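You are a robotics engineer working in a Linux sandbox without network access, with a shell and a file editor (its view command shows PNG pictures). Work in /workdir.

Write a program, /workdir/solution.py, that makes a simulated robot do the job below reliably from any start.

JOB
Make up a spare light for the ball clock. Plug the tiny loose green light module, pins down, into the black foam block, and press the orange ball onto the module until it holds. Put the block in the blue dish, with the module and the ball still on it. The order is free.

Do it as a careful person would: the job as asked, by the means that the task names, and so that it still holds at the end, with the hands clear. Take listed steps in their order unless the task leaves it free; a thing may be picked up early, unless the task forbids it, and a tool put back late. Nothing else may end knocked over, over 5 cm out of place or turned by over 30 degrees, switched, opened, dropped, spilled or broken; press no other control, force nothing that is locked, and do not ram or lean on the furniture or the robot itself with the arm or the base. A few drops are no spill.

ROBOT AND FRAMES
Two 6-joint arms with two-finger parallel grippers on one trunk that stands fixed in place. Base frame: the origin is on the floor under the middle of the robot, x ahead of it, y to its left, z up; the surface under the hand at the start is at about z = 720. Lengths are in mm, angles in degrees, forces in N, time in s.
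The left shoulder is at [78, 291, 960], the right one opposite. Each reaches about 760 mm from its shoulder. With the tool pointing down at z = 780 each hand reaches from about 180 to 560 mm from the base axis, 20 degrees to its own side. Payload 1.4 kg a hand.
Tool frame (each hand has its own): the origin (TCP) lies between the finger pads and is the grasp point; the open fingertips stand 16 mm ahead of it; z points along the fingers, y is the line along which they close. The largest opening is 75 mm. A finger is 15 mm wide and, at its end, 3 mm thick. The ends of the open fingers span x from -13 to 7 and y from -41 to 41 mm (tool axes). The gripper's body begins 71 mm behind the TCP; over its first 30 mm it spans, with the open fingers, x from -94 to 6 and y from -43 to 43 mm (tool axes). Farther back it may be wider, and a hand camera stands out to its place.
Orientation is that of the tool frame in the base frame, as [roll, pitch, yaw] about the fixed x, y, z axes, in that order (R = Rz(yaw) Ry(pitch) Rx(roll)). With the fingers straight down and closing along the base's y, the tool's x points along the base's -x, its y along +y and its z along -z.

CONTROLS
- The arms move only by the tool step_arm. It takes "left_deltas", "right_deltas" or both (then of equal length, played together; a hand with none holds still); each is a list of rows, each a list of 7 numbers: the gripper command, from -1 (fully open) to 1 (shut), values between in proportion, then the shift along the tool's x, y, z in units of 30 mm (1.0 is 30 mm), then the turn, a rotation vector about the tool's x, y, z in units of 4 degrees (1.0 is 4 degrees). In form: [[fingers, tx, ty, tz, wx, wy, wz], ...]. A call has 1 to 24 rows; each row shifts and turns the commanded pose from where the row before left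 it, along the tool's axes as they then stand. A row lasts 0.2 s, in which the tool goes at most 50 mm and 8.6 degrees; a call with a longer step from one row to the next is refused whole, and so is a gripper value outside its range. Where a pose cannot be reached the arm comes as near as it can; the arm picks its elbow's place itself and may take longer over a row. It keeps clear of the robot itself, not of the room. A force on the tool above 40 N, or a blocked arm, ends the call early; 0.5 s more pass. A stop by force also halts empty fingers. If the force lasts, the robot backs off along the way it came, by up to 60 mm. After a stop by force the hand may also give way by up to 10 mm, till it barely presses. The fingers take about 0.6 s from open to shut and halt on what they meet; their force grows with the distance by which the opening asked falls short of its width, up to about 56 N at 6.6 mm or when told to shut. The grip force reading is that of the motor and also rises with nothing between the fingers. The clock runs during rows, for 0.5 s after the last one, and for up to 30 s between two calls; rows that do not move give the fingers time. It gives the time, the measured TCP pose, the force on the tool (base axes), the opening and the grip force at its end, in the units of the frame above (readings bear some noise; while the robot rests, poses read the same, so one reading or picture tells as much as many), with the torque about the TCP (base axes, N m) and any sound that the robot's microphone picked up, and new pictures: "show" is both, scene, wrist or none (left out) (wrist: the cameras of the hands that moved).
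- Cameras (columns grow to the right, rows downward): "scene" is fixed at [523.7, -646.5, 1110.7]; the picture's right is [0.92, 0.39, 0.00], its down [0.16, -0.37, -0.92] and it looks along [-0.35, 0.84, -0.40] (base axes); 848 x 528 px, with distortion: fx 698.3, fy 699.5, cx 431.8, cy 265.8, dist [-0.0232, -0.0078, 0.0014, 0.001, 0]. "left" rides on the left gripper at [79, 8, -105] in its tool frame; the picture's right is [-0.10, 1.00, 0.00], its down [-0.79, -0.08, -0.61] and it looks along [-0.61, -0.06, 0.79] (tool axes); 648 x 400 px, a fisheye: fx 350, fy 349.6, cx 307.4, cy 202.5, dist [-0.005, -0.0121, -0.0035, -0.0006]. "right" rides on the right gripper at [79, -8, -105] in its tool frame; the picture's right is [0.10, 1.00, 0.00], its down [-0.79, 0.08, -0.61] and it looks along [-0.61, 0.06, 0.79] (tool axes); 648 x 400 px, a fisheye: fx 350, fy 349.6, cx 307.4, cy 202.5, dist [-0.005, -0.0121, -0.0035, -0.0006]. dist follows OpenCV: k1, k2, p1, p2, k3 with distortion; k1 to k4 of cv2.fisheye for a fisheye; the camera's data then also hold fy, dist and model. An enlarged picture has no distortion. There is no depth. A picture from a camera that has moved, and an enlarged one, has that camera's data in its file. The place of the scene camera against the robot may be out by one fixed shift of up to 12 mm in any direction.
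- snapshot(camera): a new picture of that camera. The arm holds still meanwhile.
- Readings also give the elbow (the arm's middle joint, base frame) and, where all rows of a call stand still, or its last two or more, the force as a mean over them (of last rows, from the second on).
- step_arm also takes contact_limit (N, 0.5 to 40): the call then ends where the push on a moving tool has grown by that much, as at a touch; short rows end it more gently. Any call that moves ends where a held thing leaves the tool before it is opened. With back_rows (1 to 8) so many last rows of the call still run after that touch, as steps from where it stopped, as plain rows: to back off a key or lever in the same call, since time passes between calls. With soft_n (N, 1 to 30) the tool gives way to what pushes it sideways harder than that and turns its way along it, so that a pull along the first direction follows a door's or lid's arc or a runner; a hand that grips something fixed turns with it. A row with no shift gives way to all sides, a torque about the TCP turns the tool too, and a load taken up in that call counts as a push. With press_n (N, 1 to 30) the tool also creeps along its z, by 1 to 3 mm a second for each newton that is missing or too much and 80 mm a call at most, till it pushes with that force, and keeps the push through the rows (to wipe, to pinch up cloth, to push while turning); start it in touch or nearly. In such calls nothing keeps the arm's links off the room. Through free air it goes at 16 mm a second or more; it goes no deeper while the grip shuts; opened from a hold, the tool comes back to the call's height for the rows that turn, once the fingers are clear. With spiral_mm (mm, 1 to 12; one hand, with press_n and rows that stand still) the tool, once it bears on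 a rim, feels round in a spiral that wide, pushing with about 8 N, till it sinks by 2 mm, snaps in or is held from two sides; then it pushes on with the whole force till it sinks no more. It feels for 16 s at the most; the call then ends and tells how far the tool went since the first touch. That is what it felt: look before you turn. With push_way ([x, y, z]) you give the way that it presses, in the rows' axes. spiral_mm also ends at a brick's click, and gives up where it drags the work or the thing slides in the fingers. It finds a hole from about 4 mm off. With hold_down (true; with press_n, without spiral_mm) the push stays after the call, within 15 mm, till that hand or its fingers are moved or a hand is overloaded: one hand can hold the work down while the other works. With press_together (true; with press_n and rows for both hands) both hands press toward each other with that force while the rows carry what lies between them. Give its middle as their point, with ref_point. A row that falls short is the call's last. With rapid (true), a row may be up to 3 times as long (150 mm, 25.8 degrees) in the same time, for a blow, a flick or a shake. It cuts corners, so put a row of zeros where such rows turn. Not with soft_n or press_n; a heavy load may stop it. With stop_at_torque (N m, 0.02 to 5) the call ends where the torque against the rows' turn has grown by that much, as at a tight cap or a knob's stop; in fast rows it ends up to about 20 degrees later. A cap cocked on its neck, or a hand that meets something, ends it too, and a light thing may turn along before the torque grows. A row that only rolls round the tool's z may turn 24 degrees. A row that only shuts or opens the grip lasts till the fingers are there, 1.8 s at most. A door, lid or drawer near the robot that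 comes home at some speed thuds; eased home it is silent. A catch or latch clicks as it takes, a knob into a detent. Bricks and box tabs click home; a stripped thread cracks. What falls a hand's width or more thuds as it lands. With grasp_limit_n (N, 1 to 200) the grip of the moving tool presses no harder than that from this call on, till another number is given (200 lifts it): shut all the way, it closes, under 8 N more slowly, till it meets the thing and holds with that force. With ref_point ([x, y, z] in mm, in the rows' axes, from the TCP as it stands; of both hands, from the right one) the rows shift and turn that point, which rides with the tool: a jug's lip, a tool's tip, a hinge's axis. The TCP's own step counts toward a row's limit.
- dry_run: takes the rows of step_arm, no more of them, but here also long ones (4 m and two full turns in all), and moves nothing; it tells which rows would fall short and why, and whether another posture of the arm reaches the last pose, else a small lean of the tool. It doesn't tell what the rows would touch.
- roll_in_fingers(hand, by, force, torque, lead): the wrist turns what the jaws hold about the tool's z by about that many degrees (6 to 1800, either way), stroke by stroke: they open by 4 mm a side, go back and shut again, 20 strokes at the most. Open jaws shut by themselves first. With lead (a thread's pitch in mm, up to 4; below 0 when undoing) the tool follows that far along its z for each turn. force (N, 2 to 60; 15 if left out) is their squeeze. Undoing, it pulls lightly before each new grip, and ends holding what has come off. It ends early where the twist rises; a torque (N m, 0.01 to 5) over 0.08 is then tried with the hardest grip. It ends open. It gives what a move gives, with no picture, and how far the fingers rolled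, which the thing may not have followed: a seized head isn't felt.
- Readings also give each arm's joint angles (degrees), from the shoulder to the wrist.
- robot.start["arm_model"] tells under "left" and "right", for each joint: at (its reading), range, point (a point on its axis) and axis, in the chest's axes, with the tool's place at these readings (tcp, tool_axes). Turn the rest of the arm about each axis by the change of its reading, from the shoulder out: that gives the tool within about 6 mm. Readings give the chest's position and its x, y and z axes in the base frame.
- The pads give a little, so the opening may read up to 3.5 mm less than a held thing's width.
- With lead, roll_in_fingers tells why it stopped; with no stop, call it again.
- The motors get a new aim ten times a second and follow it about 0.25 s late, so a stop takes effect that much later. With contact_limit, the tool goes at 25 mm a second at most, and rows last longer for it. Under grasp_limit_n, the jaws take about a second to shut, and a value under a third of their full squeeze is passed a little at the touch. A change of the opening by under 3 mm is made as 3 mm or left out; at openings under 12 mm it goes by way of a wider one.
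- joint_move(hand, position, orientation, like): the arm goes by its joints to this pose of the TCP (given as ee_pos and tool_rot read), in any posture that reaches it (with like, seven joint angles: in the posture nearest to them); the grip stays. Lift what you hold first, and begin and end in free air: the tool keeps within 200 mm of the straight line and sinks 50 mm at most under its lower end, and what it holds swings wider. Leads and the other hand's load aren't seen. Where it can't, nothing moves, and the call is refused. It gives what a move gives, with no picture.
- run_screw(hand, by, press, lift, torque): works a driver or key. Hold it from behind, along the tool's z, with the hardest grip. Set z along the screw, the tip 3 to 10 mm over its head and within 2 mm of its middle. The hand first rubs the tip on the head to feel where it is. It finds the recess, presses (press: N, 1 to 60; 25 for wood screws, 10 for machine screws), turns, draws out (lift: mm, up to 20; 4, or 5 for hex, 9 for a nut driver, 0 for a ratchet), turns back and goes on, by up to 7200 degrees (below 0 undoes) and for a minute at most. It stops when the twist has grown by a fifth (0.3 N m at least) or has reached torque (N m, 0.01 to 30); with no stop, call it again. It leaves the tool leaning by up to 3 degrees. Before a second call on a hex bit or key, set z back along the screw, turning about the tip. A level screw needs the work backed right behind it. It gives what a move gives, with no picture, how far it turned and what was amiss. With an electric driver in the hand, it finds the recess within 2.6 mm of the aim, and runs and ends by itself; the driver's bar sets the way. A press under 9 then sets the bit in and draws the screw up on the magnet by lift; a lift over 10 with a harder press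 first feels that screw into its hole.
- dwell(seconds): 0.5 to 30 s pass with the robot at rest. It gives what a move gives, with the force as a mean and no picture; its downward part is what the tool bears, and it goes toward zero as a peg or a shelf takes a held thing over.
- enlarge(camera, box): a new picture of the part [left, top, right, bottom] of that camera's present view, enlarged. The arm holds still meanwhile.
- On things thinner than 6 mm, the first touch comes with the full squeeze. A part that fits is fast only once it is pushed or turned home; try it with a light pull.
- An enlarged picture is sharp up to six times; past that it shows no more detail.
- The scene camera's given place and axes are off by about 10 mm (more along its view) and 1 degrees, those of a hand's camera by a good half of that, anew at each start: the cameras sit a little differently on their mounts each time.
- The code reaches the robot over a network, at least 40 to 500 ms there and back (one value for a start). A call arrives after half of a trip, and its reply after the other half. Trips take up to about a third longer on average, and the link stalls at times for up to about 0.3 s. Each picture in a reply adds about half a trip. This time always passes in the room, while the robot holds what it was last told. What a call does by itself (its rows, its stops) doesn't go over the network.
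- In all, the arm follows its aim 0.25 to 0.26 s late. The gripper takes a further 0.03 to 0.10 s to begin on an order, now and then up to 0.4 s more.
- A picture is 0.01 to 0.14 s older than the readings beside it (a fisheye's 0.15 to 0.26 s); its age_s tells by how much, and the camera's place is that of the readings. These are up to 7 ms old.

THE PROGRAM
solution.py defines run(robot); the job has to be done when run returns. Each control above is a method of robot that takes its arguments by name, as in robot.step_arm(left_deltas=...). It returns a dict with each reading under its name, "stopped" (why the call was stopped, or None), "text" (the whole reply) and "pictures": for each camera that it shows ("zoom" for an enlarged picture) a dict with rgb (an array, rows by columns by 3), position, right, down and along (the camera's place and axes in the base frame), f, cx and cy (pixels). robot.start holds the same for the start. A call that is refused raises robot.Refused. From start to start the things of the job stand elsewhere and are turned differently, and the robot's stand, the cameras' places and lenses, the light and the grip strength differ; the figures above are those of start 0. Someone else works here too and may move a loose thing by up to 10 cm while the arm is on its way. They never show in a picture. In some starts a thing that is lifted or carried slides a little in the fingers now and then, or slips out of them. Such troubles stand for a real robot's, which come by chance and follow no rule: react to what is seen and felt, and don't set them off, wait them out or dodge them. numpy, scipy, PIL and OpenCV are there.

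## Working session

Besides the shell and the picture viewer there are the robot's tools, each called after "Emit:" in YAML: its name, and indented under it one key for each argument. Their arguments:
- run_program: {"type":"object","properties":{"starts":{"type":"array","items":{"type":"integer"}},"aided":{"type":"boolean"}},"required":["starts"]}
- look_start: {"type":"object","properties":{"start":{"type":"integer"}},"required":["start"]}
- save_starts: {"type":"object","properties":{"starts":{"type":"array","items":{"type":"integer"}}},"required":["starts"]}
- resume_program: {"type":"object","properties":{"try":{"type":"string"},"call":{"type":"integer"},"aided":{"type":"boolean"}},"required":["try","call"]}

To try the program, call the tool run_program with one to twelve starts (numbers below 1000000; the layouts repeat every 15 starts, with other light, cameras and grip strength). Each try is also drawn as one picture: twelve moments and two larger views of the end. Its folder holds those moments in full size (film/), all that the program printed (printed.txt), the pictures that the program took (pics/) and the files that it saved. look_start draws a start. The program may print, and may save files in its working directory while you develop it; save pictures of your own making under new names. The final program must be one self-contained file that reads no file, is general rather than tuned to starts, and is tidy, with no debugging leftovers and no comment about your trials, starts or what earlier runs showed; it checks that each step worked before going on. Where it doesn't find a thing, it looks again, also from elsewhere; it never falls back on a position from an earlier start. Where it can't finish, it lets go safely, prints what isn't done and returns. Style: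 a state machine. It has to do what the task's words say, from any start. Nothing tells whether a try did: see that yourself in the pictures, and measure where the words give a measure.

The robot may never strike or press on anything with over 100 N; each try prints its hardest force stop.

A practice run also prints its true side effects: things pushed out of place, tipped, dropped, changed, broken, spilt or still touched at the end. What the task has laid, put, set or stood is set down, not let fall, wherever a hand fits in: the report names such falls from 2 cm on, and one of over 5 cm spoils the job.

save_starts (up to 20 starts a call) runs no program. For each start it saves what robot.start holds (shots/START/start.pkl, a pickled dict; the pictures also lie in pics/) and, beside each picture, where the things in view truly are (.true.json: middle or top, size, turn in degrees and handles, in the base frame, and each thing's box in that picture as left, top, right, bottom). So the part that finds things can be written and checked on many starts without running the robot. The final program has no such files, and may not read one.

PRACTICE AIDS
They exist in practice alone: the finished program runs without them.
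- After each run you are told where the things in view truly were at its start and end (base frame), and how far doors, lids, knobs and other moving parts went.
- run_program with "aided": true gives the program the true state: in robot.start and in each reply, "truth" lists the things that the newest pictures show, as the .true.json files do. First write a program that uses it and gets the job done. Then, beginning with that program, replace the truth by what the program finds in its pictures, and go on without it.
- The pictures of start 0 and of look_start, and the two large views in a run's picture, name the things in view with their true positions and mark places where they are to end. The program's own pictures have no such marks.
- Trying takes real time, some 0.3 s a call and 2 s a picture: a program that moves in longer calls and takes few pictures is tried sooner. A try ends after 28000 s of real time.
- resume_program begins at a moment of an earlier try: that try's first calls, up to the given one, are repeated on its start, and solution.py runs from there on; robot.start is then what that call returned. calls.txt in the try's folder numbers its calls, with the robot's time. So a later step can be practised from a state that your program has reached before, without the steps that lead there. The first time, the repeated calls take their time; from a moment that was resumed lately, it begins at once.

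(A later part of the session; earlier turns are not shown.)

View /workdir/dev/a.png

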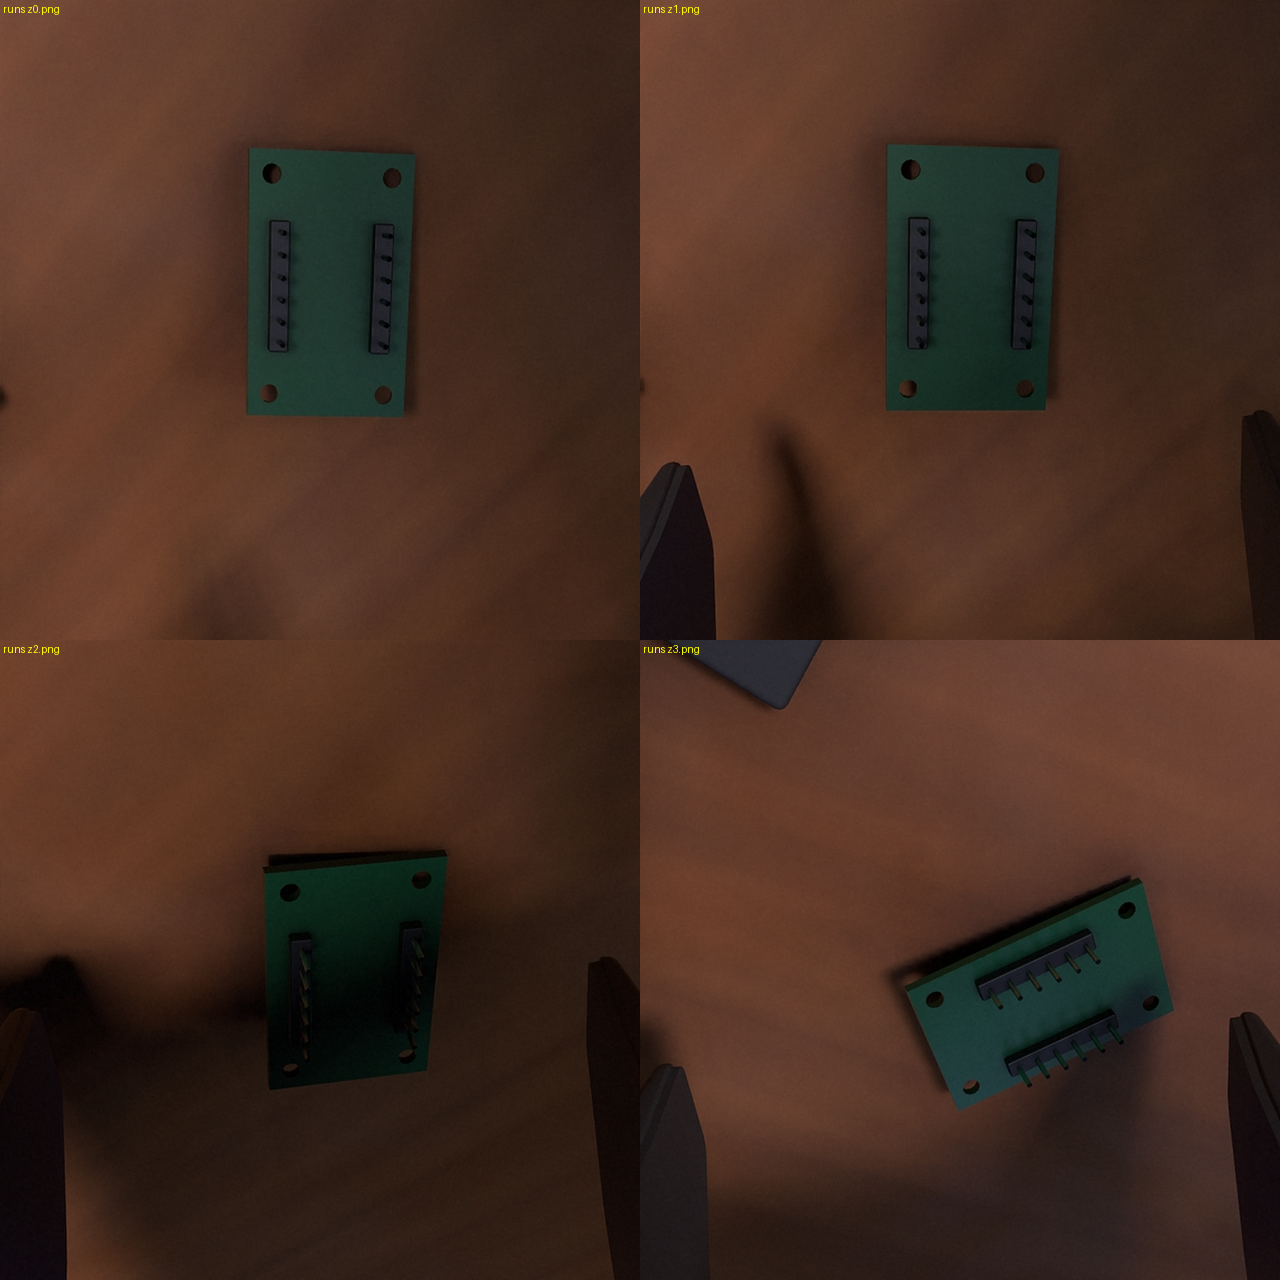

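```bash
cd /workdir && cat build.sh exp.sh && wc -l src/* && cat src/a_head.py src/b_vision.py
```

```text
#!/bin/bash
cd /workdir
if [ "$1" = final ]; then
  cat src/a_head.py src/b_vision.py src/c_hand.py src/d_job.py | grep -v -E '^\s*(NOTE|TRACE|DEBUG)\(' > solution.py
else
  cat src/a_head.py dev/dbg.py src/b_vision.py src/c_hand.py src/d_job.py dev/tail.py > solution.py
fi
python -m py_compile solution.py && wc -l solution.py
#!/bin/bash
cd /workdir; cat src/a_head.py dev/dbg.py src/b_vision.py src/c_hand.py src/d_job.py "$@" dev/tail.py > solution.py; python -m py_compile solution.py
  124 src/a_head.py
  266 src/b_vision.py
  205 src/c_hand.py
  463 src/d_job.py
 1058 total
"""Make up a spare clock light: module into the foam block, ball onto the module, block into the dish.

The joint readings are some millimetres and degrees off, so each fine move is steered by the hand
camera: it is calibrated on the fingertips, and the known outline of each part is fitted to its
pictures. Lengths are in mm, angles in degrees, forces in N.
"""
from contextlib import suppress
from dataclasses import dataclass
from enum import Enum, auto
from itertools import product
from typing import Callable

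import cv2
import numpy as np
from scipy.optimize import least_squares
from scipy.spatial.transform import Rotation

UP = np.array([0.0, 0.0, 1.0])
BENCH_Z = 720.0
BENCH_X, BENCH_Y = (150, 700), (-420, 420)

FOAM_SIZE, FOAM_ROUNDING = np.array([50.0, 40.0, 8.0]), 1.6
BOARD_SIZE = np.array([31.0, 20.0, 3.1])
RING_PLACE, RING_RADIUS, RING_HOLE = (12.8, 7.3), 2.04, 1.12
COLLAR_RADIUS, COLLAR_HEIGHT = 4.05, 2.4
BALL_RADIUS = 20.0
DISH_SIZE, DISH_FLOOR = np.array([94.0, 94.0, 22.0]), 2.0

IDLE_JOINT = 2
JOINT_SLACK = np.array([0.2, 0.7, 0.15, 0.0, 0.1, 0.0])
JOINT_STIFFNESS = np.array([1.4, 1.4, 1.4, 0.35, 0.2, 0.2])

# Where the left hand looks over the bench, and where it waits: x, y, z, heading, slant. The right one mirrors it.
LOOKOUTS = ((290, 180, 980, -20, 15), (380, 240, 950, -55, 20), (300, 150, 950, 0, 5), (250, 220, 940, -30, 0))
ASIDE = (215, 330, 950, -15, 0)
CLEARANCE = 14.0
PULL_HEIGHT = 18.0
EASY_REACH = 430.0
ELBOW_ROOM = 310.0
MOST_PRESSES = 10
MOST_SETBACKS = 5
# The dips and twists that work the ball onto the module.
WIGGLE = ([(4, 0)] + [(8, twist) for twist in (0, 8, 16, 8, 0, -8, -16, -8) * 2]
          + [(8, 0), (6, 4), (4, -4), (2, 4), (0, -4), (-2, 4), (0, 0)])

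FULL_OPENING = 75.0
# A finger's outline as its hand camera sees it: tool axes, with y counted from the pad.
FINGER = np.array([[7.2, 18.7, -40.0], [6.9, 7.1, -11.8], [6.4, 2.6, 16.0],
                   [6.3, 0.0, 16.0], [-4.8, 0.0, 16.0], [-24.6, 0.0, -8.0]])


# ---------------------------------------------------------------- geometry

def length(vector):
    return float(np.linalg.norm(vector))


def unit(vectors):
    return vectors / (np.linalg.norm(vectors, axis=-1, keepdims=True) + 1e-12)


def turn(rotation_vector):
    return Rotation.from_rotvec(rotation_vector, degrees=True).as_matrix()


def turn_vector(matrix):
    return Rotation.from_matrix(matrix).as_rotvec(degrees=True)


def turn_onto(start, end):
    """The shortest turn that takes one direction onto another."""
    axis = np.cross(start, end)
    return turn(unit(axis) * np.degrees(np.arctan2(length(axis), np.dot(start, end))))


def wrap(angle, period=360.0):
    return (angle + period / 2) % period - period / 2


def bearing(vector):
    return float(np.degrees(np.arctan2(vector[1], vector[0])))


def ramp(values, zero, one):
    return np.clip((values - zero) / (one - zero), 0, 1)


def lattice(*spans):
    """All points of a grid about zero; each span is (half width, step)."""
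    lines = [np.arange(-half, half + 1e-6, step) for half, step in spans]
    return np.stack(np.meshgrid(*lines), -1).reshape(-1, len(spans))


class Pose:
    """A place and its axes (columns). Called on points, it takes them out of its own frame."""

    def __init__(self, at, axes=None):
        self.at = np.array(at, float)
        self.axes = np.eye(3) if axes is None else axes

    def __call__(self, points):
        return np.asarray(points, float) @ self.axes.T + self.at

    def __matmul__(self, other):
        return Pose(self(other.at), self.axes @ other.axes)

    def inverse(self):
        return Pose(-self.at @ self.axes, self.axes.T)

    def moved(self, shift, rotation_vector=(0, 0, 0)):
        return Pose(self.at + shift, turn(rotation_vector) @ self.axes)

    def turned(self, rotation, pivot):
        return Pose(pivot + rotation @ (self.at - pivot), rotation @ self.axes)

    @property
    def yaw(self):
        return bearing(self.axes[:, 0])

    @property
    def tilt(self):
        return float(np.degrees(np.arccos(np.clip(self.axes[2, 2], -1, 1))))


# ---------------------------------------------------------------- outlines
# An outline is an array of short segments that run clockwise round a thing as the camera sees it.

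def line(start, end, count, trim=0.1):
    share = np.linspace(trim, 1 - trim, count + 1)[:, None]
    points = np.asarray(start) * (1 - share) + np.asarray(end) * share
    return np.stack([points[:-1], points[1:]], 1)


def circle(middle, radius, count, facing=UP):
    angle = np.linspace(0, -2 * np.pi, count + 1)
    points = radius / np.cos(np.pi / count) * np.column_stack([np.cos(angle), np.sin(angle), 0 * angle])
    points = points @ turn_onto(UP, facing).T + middle
    return np.stack([points[:-1], points[1:]], 1)


def box_outline(size, eye, rounding=0.0, trim=0.08):
    """A box with rounded edges and its origin in the middle of its top."""
    core = size - 2 * rounding
    corners = np.array([[1, 1, 0], [1, -1, 0], [-1, -1, 0], [-1, 1, 0], [1, 1, 0]]) * core / 2
    ring, sides = [], []
    for start, end in zip(corners[:-1], corners[1:]):
        drop = (rounding + core[2] * (np.dot(eye - start, start + end) > 0)) * UP
        ring += [start - drop, end - drop]
    for start, end in zip(ring, ring[1:] + ring[:1]):
        upright = start[2] != end[2]
        if length(end - start) > 0 and (rounding or not upright):
            offset = rounding * unit(np.cross(eye - start, end - start))
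            sides.append(line(start + offset, end + offset, 4 if upright else 14, trim))
    return np.concatenate(sides)


def foam_outline(eye):
    return box_outline(FOAM_SIZE, eye, FOAM_ROUNDING, 0.04)


def board_outline(eye):
    return box_outline(BOARD_SIZE * [1, 1, 0], eye)


def dish_outline(eye):
    return box_outline(DISH_SIZE * [1, 1, 0.8], eye, trim=0.2)


def marks_outline(eye):
    """The module's white marks: four rings round its holes and the far side of the lamp's collar."""
    parts = []
    for signs in ((1, 1), (1, -1), (-1, -1), (-1, 1)):
        middle = np.append(np.multiply(signs, RING_PLACE), 0)
        parts += [circle(middle, RING_RADIUS, 16), circle(middle, RING_HOLE, 8)[:, ::-1]]
    collar = circle(COLLAR_HEIGHT * UP, COLLAR_RADIUS, 32)
    return np.concatenate(parts + [collar[collar[:, 0, :2] @ eye[:2] < 0]])


def ball_outline(eye, squash=1.0):
    """A ball, squashed along its y to that share of its width."""
    radii = BALL_RADIUS * np.array([1, squash, 1])
    share = 1 / length(eye / radii) ** 2
    return circle(eye / radii * share, np.sqrt(1 - share), 72, unit(eye / radii)) * radii


def fingers_outline(opening):
    parts = []
    for side in (1, -1):
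        corners = ((FINGER + [0, opening / 2, 0]) * [1, side, 1])[::-side]
        for start, end in zip(corners[:-1], corners[1:]):
            parts.append(line(start, end, 2 + int(length(end - start) / 3), 0.12))
    return np.concatenate(parts)


@dataclass(frozen=True)
class Thing:
    name: str
    height: float        # of its origin over what it lies on
    radius: float
    symmetry: float      # the turn after which it looks the same
    likeness: Callable   # 0 to 1, from redness, blueness and brightness against the bench's
    outline: Callable
    sharp_outline: Callable
    contrast: tuple      # weights of log red, green and blue that are high inside it; none: any change counts


def foam_likeness(red, blue, bright):
    return ramp(red, -0.15, -0.3) * ramp(red, -0.85, -0.7) * ramp(blue, 0.1, 0.25) * ramp(bright, 0.4, 0.1)


def module_likeness(red, blue, bright):
    green_or_white = np.maximum(ramp(red + blue, -0.15, -0.3), ramp(bright, -0.1, 0.2))
    return ramp(red, -0.18, -0.33) * ramp(blue, 0.6, 0.45) * green_or_white


def ball_likeness(red, blue, bright):
    return ramp(red - blue, 0.15, 0.35) * ramp(red, -0.1, 0.05)


def dish_likeness(red, blue, bright):
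    return ramp(red, -0.2, -0.45) * ramp(blue, 0.2, 0.45)


FOAM = Thing("foam block", FOAM_SIZE[2], 32, 180, foam_likeness, foam_outline, foam_outline, (-1, 0, 0.85))
MODULE = Thing("light module", BOARD_SIZE[2], 19, 180, module_likeness, board_outline, marks_outline, (0.5, 0, 0.5))
BALL = Thing("ball", BALL_RADIUS, 22, 10, ball_likeness, ball_outline, ball_outline, ())
DISH = Thing("dish", DISH_SIZE[2], 62, 90, dish_likeness, dish_outline, dish_outline, (-1, 0, 0.7))


# ---------------------------------------------------------------- vision

class View:
    """One picture with its camera's model and pose."""

    def __init__(self, picture, pose=None):
        self.rgb = np.asarray(picture["rgb"])
        self.log = np.log(cv2.GaussianBlur(self.rgb.astype(np.float32), (0, 0), 0.8) + 10)
        self.pose = pose or Pose(picture["position"],
                                 np.column_stack([picture[axis] for axis in ("right", "down", "along")]))
        self.focal = np.array([picture["f"], picture.get("fy", picture["f"])])
        self.middle = np.array([picture["cx"], picture["cy"]])
        self.fisheye, self.dist = picture.get("model") == "fisheye", picture.get("dist")
        self.clear = np.ones(self.rgb.shape[:2], np.float32)

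    def project(self, points):
        local = (np.asarray(points, float) - self.pose.at) @ self.pose.axes
        xy = local[..., :2] / np.maximum(local[..., 2:], 1.0)
        square = np.sum(xy * xy, axis=-1, keepdims=True) + 1e-12
        if self.fisheye:
            angle = np.arctan(np.sqrt(square))
            xy = xy / np.sqrt(square) * angle * np.polyval([*self.dist[::-1], 1], angle ** 2)
        elif self.dist is not None:
            xy = xy * np.polyval([self.dist[4], self.dist[1], self.dist[0], 1], np.minimum(square, 1.5))
        return xy * self.focal + self.middle

    def scale_at(self, point):
        return self.focal[0] / length(point - self.pose.at)

    def hide(self, points, margin=1.5):
        """Rule out the part of the picture that this polygon covers."""
        corners = [self.project(points).round().astype(np.int32)]
        cv2.fillPoly(self.clear, corners, 0)
        cv2.polylines(self.clear, corners, True, 0, 1 + int(2 * margin * self.scale_at(points.mean(0))))

    def shows(self, pixels):
        return sample(self.clear, pixels, cv2.BORDER_CONSTANT) > 0.99

    def shade(self, contrast):
        return self.log @ np.float32(contrast) if contrast else 3 * (self.log - cv2.GaussianBlur(self.log, (0, 0), 4))

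    def tints(self):
        """Redness, blueness and brightness of each pixel against the bench's own."""
        tints = self.log @ np.float32([[1, 0, 1 / 3], [-1, -1, 1 / 3], [0, 1, 1 / 3]])
        points = bench_grid(0, 10)
        pixels = self.project(points)
        bench = sample(tints, pixels)[self.shows(pixels)]
        bench = bench[bench[:, 0] >= np.percentile(bench[:, 0], 30)]
        return np.moveaxis(tints - np.median(bench, 0), -1, 0)


def sample(image, pixels, border=cv2.BORDER_REPLICATE):
    grid = np.float32(pixels if pixels.ndim == 3 else pixels[None])
    values = cv2.remap(image, grid, None, cv2.INTER_LINEAR, borderMode=border)
    return values if pixels.ndim == 3 else values[0]


def fall_of(image, inside, outside):
    return np.linalg.norm(inside - outside, axis=-1) if image.ndim == 3 else inside - outside


def bench_grid(height, step):
    y, x = np.meshgrid(np.arange(*BENCH_Y, step), np.arange(*BENCH_X, step))
    return np.stack([x, y, np.full(x.shape, BENCH_Z + height)], -1)


def outward(ends):
    return unit((ends[:, 1] - ends[:, 0])[:, ::-1] * [1, -1])


def search(view, image, outline, guess, shifts, yaws, gap, cap=1.0):
    """Try an outline at many poses; gives the one where the image falls most from inside to outside."""
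    best = (guess, -np.inf)
    for yaw in yaws:
        pose = guess.moved(0, yaw * UP)
        segments = pose(outline(pose.inverse()(view.pose.at))[::2])
        step = outward(view.project(segments)) * max(1.5, gap * view.scale_at(pose.at))
        pixels = view.project(segments.mean(1) + shifts[:, None])
        fall = np.clip(fall_of(image, sample(image, pixels - step), sample(image, pixels + step)) / cap, -1, 1)
        shown = view.shows(pixels)
        scores = (fall * shown).sum(1) / np.maximum(shown.sum(1), 0.8 * shown.sum(1).max() + 1)
        if scores.max() > best[1]:
            best = (pose.moved(shifts[scores.argmax()]), float(scores.max()))
    return best


def find_edges(view, image, segments, reach):
    """For each segment, the steepest fall of the image within so many pixels across it."""
    ends = view.project(segments)
    middle, normal = ends.mean(1), outward(ends)
    steps = np.arange(-reach - 1.5, reach + 1.6, 0.5)
    across = middle[:, None] + steps[:, None] * normal[:, None]
    along = (ends[:, 1] - ends[:, 0])[:, None]
    profile = np.mean([sample(image, across + share * along) for share in np.linspace(-0.4, 0.4, 7)], 0)
    fall, steps = fall_of(image, profile[:, :-4], profile[:, 4:]), steps[2:-2]
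    peak = 1 + np.argmax((fall * (1 - 0.3 * (steps / reach) ** 2))[:, 1:-1], 1)
    before, top, after = (fall[np.arange(len(peak)), peak + k] for k in (-1, 0, 1))
    offset = steps[peak] + np.clip(0.25 * (after - before) / np.maximum(2 * top - before - after, 1e-6), -1, 1)
    shown = view.shows(middle)
    return middle + offset[:, None] * normal, normal, shown, shown & (top > 0.04)


def fit(view, image, outline, guess, slack, reaches):
    """Pull an outline onto the image's edges; `slack` is the guess's doubt in shift and turn.

    Gives the pose and the share of the outline that lies on an edge."""
    change, scale = np.zeros(6), view.scale_at(guess.at)
    for reach in reaches:
        pose = guess.moved(change[:3], change[3:])
        segments = outline(pose.inverse()(view.pose.at))
        reach = max(2.0, reach * scale)
        edges, normal, shown, found = find_edges(view, image, pose(segments), reach)

        def misses(x):
            return np.sum((view.project(guess.moved(x[:3], x[3:])(segments.mean(1))) - edges) * normal, 1)

        def residuals(x):
            miss = misses(x)[found] / (reach / 5)
            return np.append(np.sign(miss) * np.sqrt(np.log1p(miss ** 2)), 2 * x / slack)

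        change = least_squares(residuals, change, x_scale=slack, diff_step=None, max_nfev=25).x
    on_edge = found & (np.abs(misses(change)) < max(1.0, 0.2 * scale))
    return guess.moved(change[:3], change[3:]), on_edge.sum() / max(shown.sum(), 0.35 * len(shown))


def spot(view, thing, near=None, base=0.0):
    """Find a thing in a wide picture by its colour and outline; gives a rough pose and a score."""
    likeness = np.float32(thing.likeness(*view.tints()))
    points = bench_grid(base + thing.height, 2)
    pixels = view.project(points)
    plan = sample(likeness, pixels) * view.shows(pixels)
    blob = cv2.GaussianBlur(plan, (0, 0), thing.radius / 5) - cv2.GaussianBlur(plan, (0, 0), thing.radius / 2)
    peaks = (blob > 0.12) & (blob == cv2.dilate(blob, np.ones((15, 15))))
    if near is not None:
        peaks &= np.linalg.norm(points[..., :2] - near[:2], axis=-1) < 150
    step = thing.radius / 16
    shifts, yaws = lattice((6 * step, step), (6 * step, step), (0, 1)), np.arange(0, thing.symmetry, 10)
    best = (None, 0.0)
    for point in points[peaks][np.argsort(-blob[peaks])[:4]]:
        pose, _ = search(view, likeness, thing.outline, Pose(point), shifts, yaws, 2.5 * step)
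        pose, _ = fit(view, likeness, thing.outline, pose, np.array([9, 9, 3, 0.01, 0.01, 9]), (3 * step, step))
        _, score = search(view, likeness, thing.outline, pose, np.zeros((1, 3)), [0], 2.5 * step)
        if score > max(best[1], 0.55):
            best = (pose, score)
    return best


def measure(view, thing, guess, tilt_slack, outline=None, least_support=0.6):
    """Fit a thing's sharp outline in an enlarged picture; gives its pose, or None."""
    image, outline = view.shade(thing.contrast), outline or thing.sharp_outline
    across = turn_onto(UP, unit(view.pose.at - guess.at)).T
    grain = 0.4 if thing in (MODULE, BALL) else 1.0
    shifts = lattice((18 * grain, grain), (18 * grain, grain), (12, 4)) @ across
    found, _ = search(view, image, outline, guess, shifts, [0] if thing is BALL else np.arange(-9, 10, 3), 1.1 * grain, 0.5)
    slack = np.array([9, 9, 9, tilt_slack, tilt_slack, tilt_slack if thing is BALL else 9])
    fits = [fit(view, image, outline, start, slack, grain * np.array([1.8, 1.2, 0.7, 0.45])) for start in (found, guess)]
    pose, support = max(fits, key=lambda result: result[1])
    DEBUG(view, thing, outline, pose, support)
    return pose if support > least_support else None
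```

```bash
cd /workdir && cat src/c_hand.py; cat dev/dbg.py dev/tail.py dev/sub.py
```

```text
# ---------------------------------------------------------------- arms

class Setback(Exception):
    """A step did not work out."""


def pointing(heading, slant=0.0):
    """Tool axes with the fingers down, slanted toward the heading, and closing across it."""
    return turn(heading * UP) @ turn([0, 180 - slant, 0])


class Hand:
    """One arm with its gripper and camera."""

    def __init__(self, robot, side):
        self.robot, self.side, self.reply = robot, side, robot.start
        self.model = robot.start["arm_model"][side]
        self.shoulder = np.add(self.model["point"][0], robot.start["chest position"])
        self.droop = np.eye(3)
        self.command = self.read_pose
        self.eye = self.pose.inverse() @ View(robot.start["pictures"][side]).pose
        self.calibrated = False
        self.grip = 0.0

    def reading(self, name):
        return np.array(self.reply[f"{self.side}_{name}"], float)

    @property
    def read_pose(self):
        return Pose(self.reading("ee_pos"), Rotation.from_euler("xyz", self.reading("tool_rot"), degrees=True).as_matrix())

    @property
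    def pose(self):
        return self.corrected(self.read_pose)

    @property
    def opening(self):
        return float(self.reading("width"))

    @property
    def heard_snap(self):
        return "snap" in str(self.reply.get("heard"))

    def lean(self, point):
        """How the tool truly leans against its readings when it is at this point."""
        swing = turn(self.facing(point) * UP)
        return swing @ self.droop @ swing.T

    def corrected(self, pose):
        return Pose(pose.at, self.lean(pose.at) @ pose.axes)

    def level(self, flat):
        """Take a thing that lies flat as a spirit level; gives its pose as seen after that."""
        fix, at = turn_onto(flat.axes[:, 2], UP), self.pose.at
        swing = turn(self.facing(at) * UP)
        self.droop = swing.T @ fix @ swing @ self.droop
        return flat.turned(fix, at)

    def facing(self, point):
        return bearing(point - self.shoulder)

    def distance(self, points):
        return np.linalg.norm((points - self.shoulder)[..., :2], axis=-1)

    def heading(self, pose):
        ahead = self.facing(pose.at)
        return ahead + wrap(bearing(pose.axes[:, 1]) - 90 - ahead)

    def heading_for(self, pose, period):
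        """The easiest of the headings that line up with a thing; in a close call, the present one."""
        easiest = self.facing(pose.at) + 0.15 * (self.heading(self.pose) - self.facing(self.pose.at))
        return easiest + wrap(pose.yaw - easiest, period)

    def bent(self, change):
        """The tool's shift and turn when the joints turn by so much from where they are."""
        model, tools = self.model, []
        for angles in self.reading("joint angles") + np.outer([0, 1], np.insert(change, IDLE_JOINT, 0)):
            link = Pose([0, 0, 0])
            for point, axis, angle in zip(model["point"], model["axis"], angles - model["at"]):
                link = link @ Pose([0, 0, 0]).turned(turn(np.multiply(axis, angle)), point)
            tools.append(link @ Pose(model["tcp"]))
        return np.append(tools[1].at - tools[0].at, turn_vector(tools[1].axes @ tools[0].axes.T))

    def jacobian(self):
        return np.array([self.bent(change) for change in np.eye(6) / 100]) * 100

    def give(self, push):
        """How far each joint gives under a push straight down."""
        return -push * np.degrees(self.jacobian()[:, 2]) / 1000 / JOINT_STIFFNESS

    def rows(self, path):
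        """The rows that lead the command through these poses, and where they leave it."""
        rows, command = [], self.command
        for pose in path:
            step = command.inverse() @ Pose(pose.at, self.lean(pose.at).T @ pose.axes)
            rows.append([self.grip, *map(float, step.at / 30), *map(float, turn_vector(step.axes) / 4)])
            command = command @ Pose(step.at, turn(turn_vector(step.axes)))
        return {f"{self.side}_deltas": rows}, command

    def reaches(self, path):
        return f"{self.side} hand would fall short" not in self.robot.dry_run(**self.rows(path)[0])

    def follow(self, path, **options):
        for first in range(0, len(path), 24):
            if not self.reaches(path[first:first + 24]):
                raise Setback(f"a pose is out of the {self.side} hand's reach")
            rows, command = self.rows(path[first:first + 24])
            self.reply = self.robot.step_arm(**rows, **options)
            self.command = self.read_pose if self.reply["stopped"] else command
            TRACE(self, rows, options)
            if self.reply["stopped"]:
                raise Setback(self.reply["stopped"])

    def move(self, target, speed=120.0):
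        start = self.corrected(self.command)
        swing = self.heading(target) - self.heading(start)
        rest = turn_vector(start.axes.T @ turn(-swing * UP) @ target.axes)
        count = int(np.ceil(max(length(target.at - start.at) / (0.2 * speed), np.hypot(swing, length(rest)) / 6, 1)))
        self.follow([Pose(start.at + share * (target.at - start.at), turn(share * swing * UP) @ start.axes @ turn(share * rest))
                     for share in np.arange(1, count + 1) / count] + [target])

    def nudge(self, target, push=0.0, speed=30.0):
        """Go to a near pose, leading each joint by its slack and by what the push bends it."""
        pose, give = self.pose, self.give(push)
        way = np.linalg.solve(self.jacobian().T, np.append(target.at - pose.at, turn_vector(target.axes @ pose.axes.T)))
        lead = np.clip(5 * (way + give), -JOINT_SLACK, JOINT_SLACK) + give
        self.move(target.moved(*np.split(self.bent(way + lead) - self.bent(way), 2)), speed)

    def settle(self, target, across, in_height):
        """Nudge the tool until it is within these distances of the target, or five times."""
        aim = target
        for _ in range(5):
            self.nudge(aim)
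            miss = target.at - self.pose.at
            if length(miss[:2]) < across and abs(miss[2]) < in_height:
                return
            aim = aim.moved(0.3 * miss)

    def push_along(self, path, push):
        lead = np.split(self.bent(self.give(push)), 2)
        self.follow([pose.moved(*lead) for pose in path])

    def back_off(self, distance):
        self.nudge(self.pose @ Pose([0, 0, -distance]), speed=60)

    def park(self, lookout):
        """Go to a lookout; the joint move there ties the command to a known pose again."""
        x, y, z, heading, slant = lookout
        side = np.sign(self.shoulder[1])
        pose = Pose([x, side * y, z], pointing(side * heading, slant))
        if length(pose.at - self.command.at) < 1:
            return
        with suppress(Setback):
            self.move(self.corrected(pose), 180)
        angles = Rotation.from_matrix(pose.axes).as_euler("xyz", degrees=True)
        self.reply = self.robot.joint_move(hand=self.side, position=pose.at.tolist(), orientation=angles.tolist(),
                                           like=self.reading("joint angles").tolist())
        self.command = pose
        TRACE(self, {0: []}, {})

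    def stand(self, rows, **options):
        self.follow([self.corrected(self.command)] * rows, **options)

    def open_to(self, opening):
        self.grip = float(np.clip(1 - 2 * opening / FULL_OPENING, -1, 1))
        self.stand(3)

    def shut(self, force):
        self.grip = 1.0
        self.stand(5, grasp_limit_n=force)

    def view_of(self, picture):
        view, tool = View(picture, self.pose @ self.eye), self.pose
        finger = np.vstack([[8, 30, -65], FINGER, [-60, 0, -33], [-60, 30, -70]]) + [0, self.opening / 2, 0]
        for side in (1, -1):
            view.hide(tool(finger * [1, side, 1]), 0.7)
        view.hide(tool([[-38, -80, -38], [-38, 0, -38], [-38, 80, -38], [-38, 80, -110], [-38, -80, -110]]))
        return view

    def snapshot(self):
        return self.view_of(self.robot.snapshot(camera=self.side)["pictures"][self.side])

    def enlargement(self, point, radius):
        wide = View(self.robot.start["pictures"][self.side], self.pose @ self.eye)
        size = np.array(wide.rgb.shape[1::-1])
        half = np.clip(radius * wide.scale_at(point), 45, 190)
        middle = np.clip(wide.project(point), half, size - half)
        box = [int(edge) for edge in (*(middle - half), *(middle + half))]
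        return self.robot.enlarge(camera=self.side, box=box)["pictures"]["zoom"]

    def zoom(self, point, radius):
        return self.view_of(self.enlargement(point, radius))

    def calibrate(self):
        """Find where the camera sits on the hand from where it sees the fingers."""
        view = View(self.enlargement(self.pose([0, 0, -5]), 48), self.pose @ self.eye)
        image, fingers = view.shade((-0.5, -0.3, -0.2)), fingers_outline(self.opening)
        shifts = lattice((20, 1.25), (20, 1.25), (20, 4)) @ view.pose.axes.T
        tool, _ = search(view, image, lambda eye: fingers, self.pose, shifts, [0], 1.4, 0.3)
        tool, support = fit(view, image, lambda eye: fingers, tool, np.array([9, 9, 9, 1, 1, 1]), (2.5, 1.5, 0.8, 0.5))
        NOTE("calibrated", self.side, support, (tool.inverse() @ view.pose).at)
        if support > 0.6:
            self.eye, self.calibrated = tool.inverse() @ view.pose, True


np.set_printoptions(precision=1,suppress=True,linewidth=200)
_N=[0]; _F=[]; _T={}; _O=open('trace.txt','w',buffering=1)
def NOTE(*a): print(*a,file=_O)
def DEBUG(v,th,outline,pose,sup):
    im=cv2.cvtColor((255*(v.rgb/255.)**.7).astype('u1'),cv2.COLOR_RGB2BGR)
    uv=v.project(pose(outline(pose.inverse()(v.pose.at))).mean(1))
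    for p,s in zip(uv,v.shows(uv)):
        if np.abs(p).max()<5000: cv2.circle(im,(int(p[0]*16),int(p[1]*16)),28,(255,0,255) if s else (0,255,255),-1,cv2.LINE_AA,4)
    _N[0]+=1; _F.append((cv2.imencode('.png',v.rgb)[1],v.pose.at,v.pose.axes,v.focal,v.middle,cv2.imencode('.png',v.clear.astype('u1'))[1],th.name,pose.at,pose.axes,sup)); cv2.imwrite(f'fit_{_N[0]:03d}.jpg',im)
    NOTE(f'   fit{_N[0]} {th.name} sup {sup:.2f} at {pose.at} yaw {pose.yaw:.1f} tilt {pose.tilt:.1f}')
def TRUE(r):
    for o in r.get('truth') or []:
        if o['centre'][0]<690 and o['name'] in ('black foam block','light module from the foam block','ping pong ball','blue dish'):
            s=(o['centre'],o.get('yaw'),o.get('tilt'))
            if _T.get(o['name'])!=s: NOTE('      TRUE',o['name'][:12],*s,o.get('foot_top_z'))
            _T[o['name']]=s
def TRACE(h,rows,options):
    r=h.reply
    extra={k:v for k,v in r.items() if not k.startswith(('left_','right_','chest','truth','pict','text','time','stopped')) and 'joints allow' not in k}
    NOTE(f" {h.side[0]} t{r['time']} n{len(list(rows.values())[0])} at{h.pose.at} lead{h.command.at-h.pose.at} Fz{h.reading('wrist_force')[2]} w{h.opening} g{h.reading('gripper_force')}",options or '',r['stopped'] or '',extra or '')
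    TRUE(r)
_run=run
def run(robot):
    for s in ('left','right'):
        if s not in robot.start['pictures']: robot.start['pictures'][s]=robot.snapshot(camera=s)['pictures'][s]
    TRUE(robot.start)
    try: _run(robot)
    finally:
        import pickle; pickle.dump(_F,open('fits.pkl','wb'))
def sub(path,old,new):
    s=open(path).read(); assert s.count(old)==1,(path,old,s.count(old)); open(path,'w').write(s.replace(old,new))
a,b,c,d='src/a_head.py','src/b_vision.py','src/c_hand.py','src/d_job.py'
```

```bash
cd /workdir && sed -n 1,380p src/d_job.py
```

```text
# ---------------------------------------------------------------- handling

@dataclass(frozen=True)
class Grasp:
    hold: tuple      # the thing's origin in the tool frame
    period: float    # the turn after which the same grasp serves again
    opening: float
    force: float
    width: float     # a smaller opening means that the thing is not held


GRASPS = {FOAM: Grasp((0, 0, 9), 90, 68, 7, 28),
          MODULE: Grasp((0, 0, 13.3), 180, 31, 15, 17),
          BALL: Grasp((-3, 0, 4), 1, 58, 7, 28)}
PARTS = (FOAM, MODULE, BALL)


def apart(points, other):
    return np.linalg.norm((points - other)[..., :2], axis=-1)


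def off_track(point, start, end):
    """How far a point lies beside the straight way from start to end."""
    way = (end - start) * [1, 1, 0]
    return apart(start + np.clip((point - start) @ way / (way @ way + 1e-9), 0, 1) * way, point)


class Workbench:
    """What is known about the things, and the ways of looking at, carrying and joining them."""

    def __init__(self, robot):
        self.robot = robot
        self.hands = [Hand(robot, side) for side in ("left", "right")]
        self.hand = self.hands[0]
        self.places = {}        # where each thing was last seen at rest
        self.stack = [FOAM]     # the parts that hold together, from the bottom up
        self.held = None        # the thing between the fingers
        self.hold = None        # its pose in the tool frame
        self.pickup = None      # the tool's readings where it was taken

    def base(self, thing):
        """How high over the bench a thing rests."""
        return sum(part.height for part in self.stack[:self.stack.index(thing)]) if thing in self.stack else 0.0

    def top_of(self, thing):
        return self.stack[-1] if thing in self.stack else thing

    def in_view(self):
        return [thing for thing in (*PARTS, DISH) if thing is self.top_of(thing)]

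    def remember(self, thing, pose):
        """Note where a thing is, and with it the parts that it is joined to."""
        foot = pose.moved(-(self.base(thing) + thing.height) * UP)
        for part in self.stack if thing in self.stack else [thing]:
            self.places[part] = foot.moved((self.base(part) + part.height) * UP)

    def nearest_hand(self, *points):
        return min(self.hands, key=lambda hand: hand.distance(np.array(points)).max())

    # ---- looking

    def locate(self, things, near=None):
        """Find things roughly, by what the three cameras agree on; gives those that are not in sight."""
        views = [hand.snapshot() for hand in self.hands] + [View(self.robot.snapshot(camera="scene")["pictures"]["scene"])]
        self.past_load(views[self.hands.index(self.hand)])
        missing = []
        for thing in things:
            hits = [hit for hit in (spot(view, thing, near, self.base(thing)) for view in views) if hit[0]]
            NOTE("locate", thing.name, [(pose.at[:2], round(score, 2)) for pose, score in hits])
            groups = [[hit for hit in hits if apart(hit[0].at, pose.at) < 70] for pose, _ in hits]
            group = max(groups, key=lambda group: sum(score for _, score in group), default=[])
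            if sum(score for _, score in group) < 0.85:
                missing.append(thing)
            else:
                clearest, _ = max(group, key=lambda hit: hit[1])
                self.remember(thing, Pose(np.mean([pose.at for pose, _ in group], 0), clearest.axes))
        return missing

    def close_look(self, thing, guess):
        return measure(self.past_load(self.hand.zoom(guess.at, thing.radius + 8)), thing, guess, 5 if thing is MODULE else 2)

    def sight(self, thing):
        """Look at a thing with the working hand's camera; gives how far it is from where it was thought to be."""
        hand, thing = self.hand, self.top_of(thing)
        guess = self.places[thing]
        pose, _ = spot(self.past_load(hand.snapshot()), thing, guess.at, guess.at[2] - thing.height - BENCH_Z)
        pose = (pose and self.close_look(thing, pose)) or self.close_look(thing, guess)
        if pose is None:
            if self.locate([thing], guess.at):
                raise Setback(f"the {thing.name} is no longer in sight")
            return np.inf
        self.remember(thing, hand.level(pose) if thing is MODULE else pose)
        return apart(pose.at, guess.at)

    def held_outline(self, eye):
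        if self.held is BALL:
            return ball_outline(eye, min(1.0, (self.hand.opening + 0.6) / (2 * BALL_RADIUS)))
        return self.held.sharp_outline(eye)

    def past_load(self, view):
        """The view with what the hand carries ruled out."""
        if self.held:
            pose = self.hand.pose @ self.hold
            view.hide(pose(self.held.outline(pose.inverse()(view.pose.at))[:, 0]))
        return view

    def gripping(self):
        return self.held is not None and self.hand.opening > GRASPS[self.held].width

    def check_hold(self, view=None):
        """Make sure that the thing is still between the fingers, and measure how it sits there."""
        hand, pose = self.hand, self.hand.pose @ self.hold
        if not self.gripping():
            raise Setback(f"the {self.held.name} is not between the fingers")
        if self.held is not FOAM:
            pose = measure(view or hand.zoom(pose.at, 30), self.held, pose, 0.01 if self.held is BALL else 5, self.held_outline)
            if pose is None:
                raise Setback(f"the {self.held.name} has shifted in the fingers")
            self.hold = hand.pose.inverse() @ pose
            NOTE("hold", self.hold.at, turn_vector(self.hold.axes))

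    # ---- carrying

    def grasp_pose(self, thing, slant, at=None):
        pose, grasp = self.places[thing], GRASPS[thing]
        heading = self.hand.heading_for(pose, grasp.period)
        at = pose.at if at is None else at
        axes = pointing(heading + self.hand.facing(at) - self.hand.facing(pose.at), slant)
        return Pose(at - axes @ grasp.hold, axes)

    def least_slant(self, thing, goal):
        """The most upright grasp that leaves the arm some room, both where the thing is and at its goal."""
        hand, at = self.hand, self.places[thing].at
        for room, slant in product((30, 10), sorted(range(-20, 46, 5), key=abs)):
            path = []
            for end in at, np.append(goal[:2], at[2]):
                pose, ahead = self.grasp_pose(thing, slant, end), turn(hand.facing(end) * UP)[:, 0]
                path += [pose @ Pose([0, 0, -90]), pose.moved(room * ahead + 40 * UP), pose.moved(-room * ahead)]
            if hand.reaches(path):
                return slant
        raise Setback(f"the {thing.name} is out of reach")

    def close_in(self, thing, slant):
        """Bring the open fingers round a thing, looking at it on the way; false if it was not where it seemed."""
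        hand = self.hand
        for gap, tolerance in ((90, 50), (45, 12)):
            hand.move(self.grasp_pose(thing, slant) @ Pose([0, 0, -gap]))
            if self.sight(thing) > tolerance:
                return False
        hand.open_to(GRASPS[thing].opening)
        hand.settle(self.grasp_pose(thing, slant) @ Pose([0, 0, -10 - thing.height]), 2, 3)
        if self.sight(thing) > 7:
            return False
        hand.settle(self.grasp_pose(thing, slant) @ Pose([0, 0, -5]), 1.5, 3)
        hand.settle(self.grasp_pose(thing, slant), 2.5, 0.8 if thing is MODULE else 2)
        return True

    def pick(self, thing, goal):
        self.hand = hand = self.nearest_hand(self.places[thing].at, goal)
        self.hands[hand is self.hands[0]].park(ASIDE)
        for _ in range(5):
            slant = self.least_slant(thing, goal)
            NOTE("slant", slant)
            if self.close_in(thing, slant):
                break
            hand.back_off(max(0.0, self.places[thing].at[2] + 80 - hand.pose.at[2]))
        else:
            raise Setback(f"the hand cannot get to the {thing.name}")
        hand.shut(GRASPS[thing].force)
        self.held, self.pickup = thing, hand.read_pose
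        axes = {FOAM: self.places[FOAM].axes, MODULE: turn(hand.heading(hand.pose) * UP), BALL: hand.pose.axes}[thing]
        self.hold = hand.pose.inverse() @ Pose(self.places[thing].at, axes)
        self.check_hold()

    def carrying_to(self, point):
        """The tool's pose that has the held thing at this point, as upright as it was taken."""
        hand = self.hand
        swing = hand.facing(point) - hand.facing(self.pickup(self.hold.at))
        axes = hand.lean(point) @ turn(swing * UP) @ self.pickup.axes
        return Pose(point - axes @ self.hold.at, axes)

    def carry(self, goal):
        """Take the held thing to over a point, just high enough to clear what is in the way."""
        hand, start = self.hand, self.hand.pose(self.hold.at)
        tops = [self.base(thing) + thing.height + {MODULE: 5, BALL: BALL_RADIUS}.get(thing, 0) for thing in self.in_view()
                if thing is not self.top_of(self.held) and off_track(self.places[thing].at, start, goal) < thing.radius + 55]
        height = self.places[self.held].at[2] + max(tops, default=0) + CLEARANCE
        if start[2] < height - 8:
            hand.nudge(hand.pose.moved((height - start[2]) * UP))
        hand.move(self.carrying_to(np.append(goal[:2], height)), 70)

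    def bring_to(self, target):
        """Carry the held thing to beside its target, where it does not hide it, and look at that."""
        hand = self.hand
        for _ in range(5):
            at = self.places[target].at
            across = turn(hand.heading(self.carrying_to(at)) * UP)
            side = np.sign((hand.pose.at - at) @ across[:, 1])
            self.carry(at + across @ [15, side * (self.top_of(target).radius + 30), 0])
            self.check_hold()
            if self.sight(target) < 45:
                return self.carry(self.places[target].at)
        raise Setback(f"the {target.name} is not where it seemed to be")

    def set_down(self, tool):
        """Lower the held thing to this pose and on until it is borne, then let go of it."""
        hand = self.hand
        hand.settle(tool.moved(8 * UP), 2.5, 4)
        for depth in range(0, 21, 3):
            hand.nudge(tool.moved(-depth * UP), 0.5)
            if hand.pose.at[2] > tool.at[2] - depth + 2.5:
                break
        self.let_go()

    def let_go(self):
        self.held = None
        self.hand.open_to(np.clip(self.hand.opening + 18, 38, 68))
        self.hand.back_off(70)

    def ball_in_dish(self):
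        """Where the ball's middle is when the finished light stands in the dish."""
        return self.places[DISH].at + (DISH_FLOOR + self.base(BALL) + BALL.height - DISH.height) * UP

    def work_spot(self):
        """A free place for the foam block that the hands reach with ease; None if its own place will do."""
        at, loose = self.places[FOAM].at, PARTS[len(self.stack):]
        spots = np.vstack([at, lattice((80, 10), (200, 10), (0, 1)) + [ELBOW_ROOM + 80, 0, at[2]]])
        cost = 0.1 * apart(spots, at) + 2 * np.maximum(ELBOW_ROOM - spots[:, 0], 0)
        for part, weight in zip(loose, (1, 0.6)):
            hand = self.nearest_hand(self.places[part].at)
            for reach in EASY_REACH, max(EASY_REACH, hand.distance(self.places[part].at) - 40):
                cost += weight / 2 * np.maximum(hand.distance(spots) - reach, 0)
        for thing in (*loose, DISH):
            cost += 4 * np.maximum(thing.radius + 70 - apart(spots, self.places[thing].at), 0)
        NOTE("spot", at, cost[0], spots[cost.argmin()], cost.min())
        return spots[cost.argmin()] if cost.min() < cost[0] - 35 else None

    # ---- joining

    def seat(self, foam):
        """Where the held part's origin is when it is home on the block."""
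        return foam.at + (MODULE.height + BALL.height * (self.held is BALL)) * UP

    def gap_to(self, foam):
        return self.hand.pose(self.hold.at) - self.seat(foam)

    def over_seat(self, shift):
        """The tool's pose that has the held part so far from its seat."""
        point = self.seat(self.places[FOAM]) + shift
        if self.held is BALL:
            return self.carrying_to(point)
        return Pose(point, turn(self.hand.heading_for(self.places[FOAM], 180) * UP)) @ self.hold.inverse()

    def foam_under_hand(self, guess, **options):
        """Measure the held part and the foam block below it in one picture; gives the block's pose, or None."""
        view = self.hand.zoom((guess.at + self.hand.pose(self.hold.at)) / 2, 44)
        self.check_hold(view)
        return measure(self.past_load(view), FOAM, Pose(guess.at, turn(guess.yaw * UP)), 0.4, **options)

    def compare(self):
        """Measure how far the held part is from its seat."""
        foam = self.foam_under_hand(self.places[FOAM])
        if foam is None:
            raise Setback("the foam block is no longer under the hand")
        self.remember(FOAM, foam)
        NOTE("gap", self.gap_to(foam) @ turn(self.hand.facing(foam.at) * UP))
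        return self.gap_to(foam)

    def lifts_foam(self):
        """Raise the held part, and see whether the block comes up with it."""
        hand, rest = self.hand, self.places[FOAM]
        hand.nudge(hand.pose.moved((PULL_HEIGHT - self.gap_to(rest)[2]).clip(0) * UP))
        foam = self.foam_under_hand(rest.moved(self.gap_to(rest)), least_support=0.45)
        NOTE("pull", foam and self.gap_to(foam))
        return foam is not None and length(self.gap_to(foam) * [0.5, 0.5, 1]) < PULL_HEIGHT / 2

    def push_module_home(self, gap, push):
        if length(gap[:2]) < 1.5:
            self.hand.push_along([self.hand.pose] * 4, 1.5 * push)

    def work_ball_home(self, gap, push):
        """The hole fits the lamp's collar closely: dip its overhanging side beside the collar, draw that
        against the collar while twisting, and set the ball upright over it."""
        hand = self.hand
        for side in (0, 0, 0), (-0.8, 0, 0), (0.4, 0.7, 0), (0.4, -0.7, 0):
            if hand.heard_snap or length(gap[:2]) > 2.2:
                break
            tool = self.carrying_to(hand.pose(self.hold.at))
            hole, over = tool(self.hold.at) - BALL_RADIUS * UP, unit(gap * [1, 1, 0] + 1.5 * np.array(side))
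            hand.push_along([tool.turned(turn(dip * np.cross(UP, over)) @ turn(twist * UP), hole).moved(-5 * over)
                             for dip, twist in WIGGLE], push)
            gap = self.compare()


# ---------------------------------------------------------------- state machine

class State(Enum):
    SURVEY = auto()
    FETCH_FOAM = auto()
    PICK_PART = auto()
    BRING_PART = auto()
    PRESS_PART = auto()
    PULL_PART = auto()
    LEAVE_PART = auto()
    PICK_LIGHT = auto()
    PUT_IN_DISH = auto()
    CHECK = auto()
    RECOVER = auto()
    PUT_BACK = auto()
    DONE = auto()


class Job(Workbench):
    """Each state is the method of its name; it checks its own work and gives the next state.

    The module, and after it the ball, goes through the states from PICK_PART to LEAVE_PART."""

    def __init__(self, robot):
        super().__init__(robot)
        self.setbacks = 0
        self.presses = 0
        self.trim = np.zeros(3)
        self.may_fetch = True
        self.may_retry = False

    def survey(self):
        missing = self.in_view()
        for lookout in np.roll(LOOKOUTS, -(self.setbacks // 2), axis=0):
            for hand in sorted(self.hands, key=lambda hand: hand is not self.hand):
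                hand.park(lookout)
                if not hand.calibrated:
                    hand.calibrate()
            missing = self.locate(missing)
            if not missing and all(hand.calibrated for hand in self.hands):
                break
        if missing:
            raise Setback(f"the {missing[0].name} is nowhere in sight")
        if BALL in self.stack:
            return State.PICK_LIGHT
        return State.FETCH_FOAM if self.may_fetch and self.work_spot() is not None else State.PICK_PART

    def fetch_foam(self):
        spot = self.work_spot()
        self.pick(FOAM, spot)
        self.carry(spot)
        self.set_down(self.carrying_to(np.append(spot[:2], self.places[FOAM].at[2])))
        self.may_fetch = False
        return State.SURVEY

    def pick_part(self):
        self.may_fetch = True
        self.pick(PARTS[len(self.stack)], self.places[FOAM].at)
        self.may_retry = True
        return State.BRING_PART

    def bring_part(self):
        self.bring_to(FOAM)
        self.hand.move(self.over_seat(22 * UP), 70)
        self.hand.settle(self.over_seat(14 * UP), 3, 4)
        if self.held is BALL:
            self.hand.shut(25)
        self.compare()
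        self.presses, self.trim = 0, np.zeros(3)
        return State.PRESS_PART

    def press_part(self):
        hover, push_home = (11, self.work_ball_home) if self.held is BALL else (7, self.push_module_home)
        self.hand.settle(self.over_seat(hover * UP), 1.5, 2)
        self.compare()
        self.hand.nudge(self.over_seat(self.trim), 0.8)
        gap = self.compare()
        self.trim = np.clip(self.trim - 0.3 * gap * [1, 1, 0], -2, 2)
        push_home(gap, 6 + self.presses / 2)
        self.presses += 1
        return State.PULL_PART

    def pull_part(self):
        if self.lifts_foam():
            return State.LEAVE_PART
        if self.presses >= MOST_PRESSES:
```

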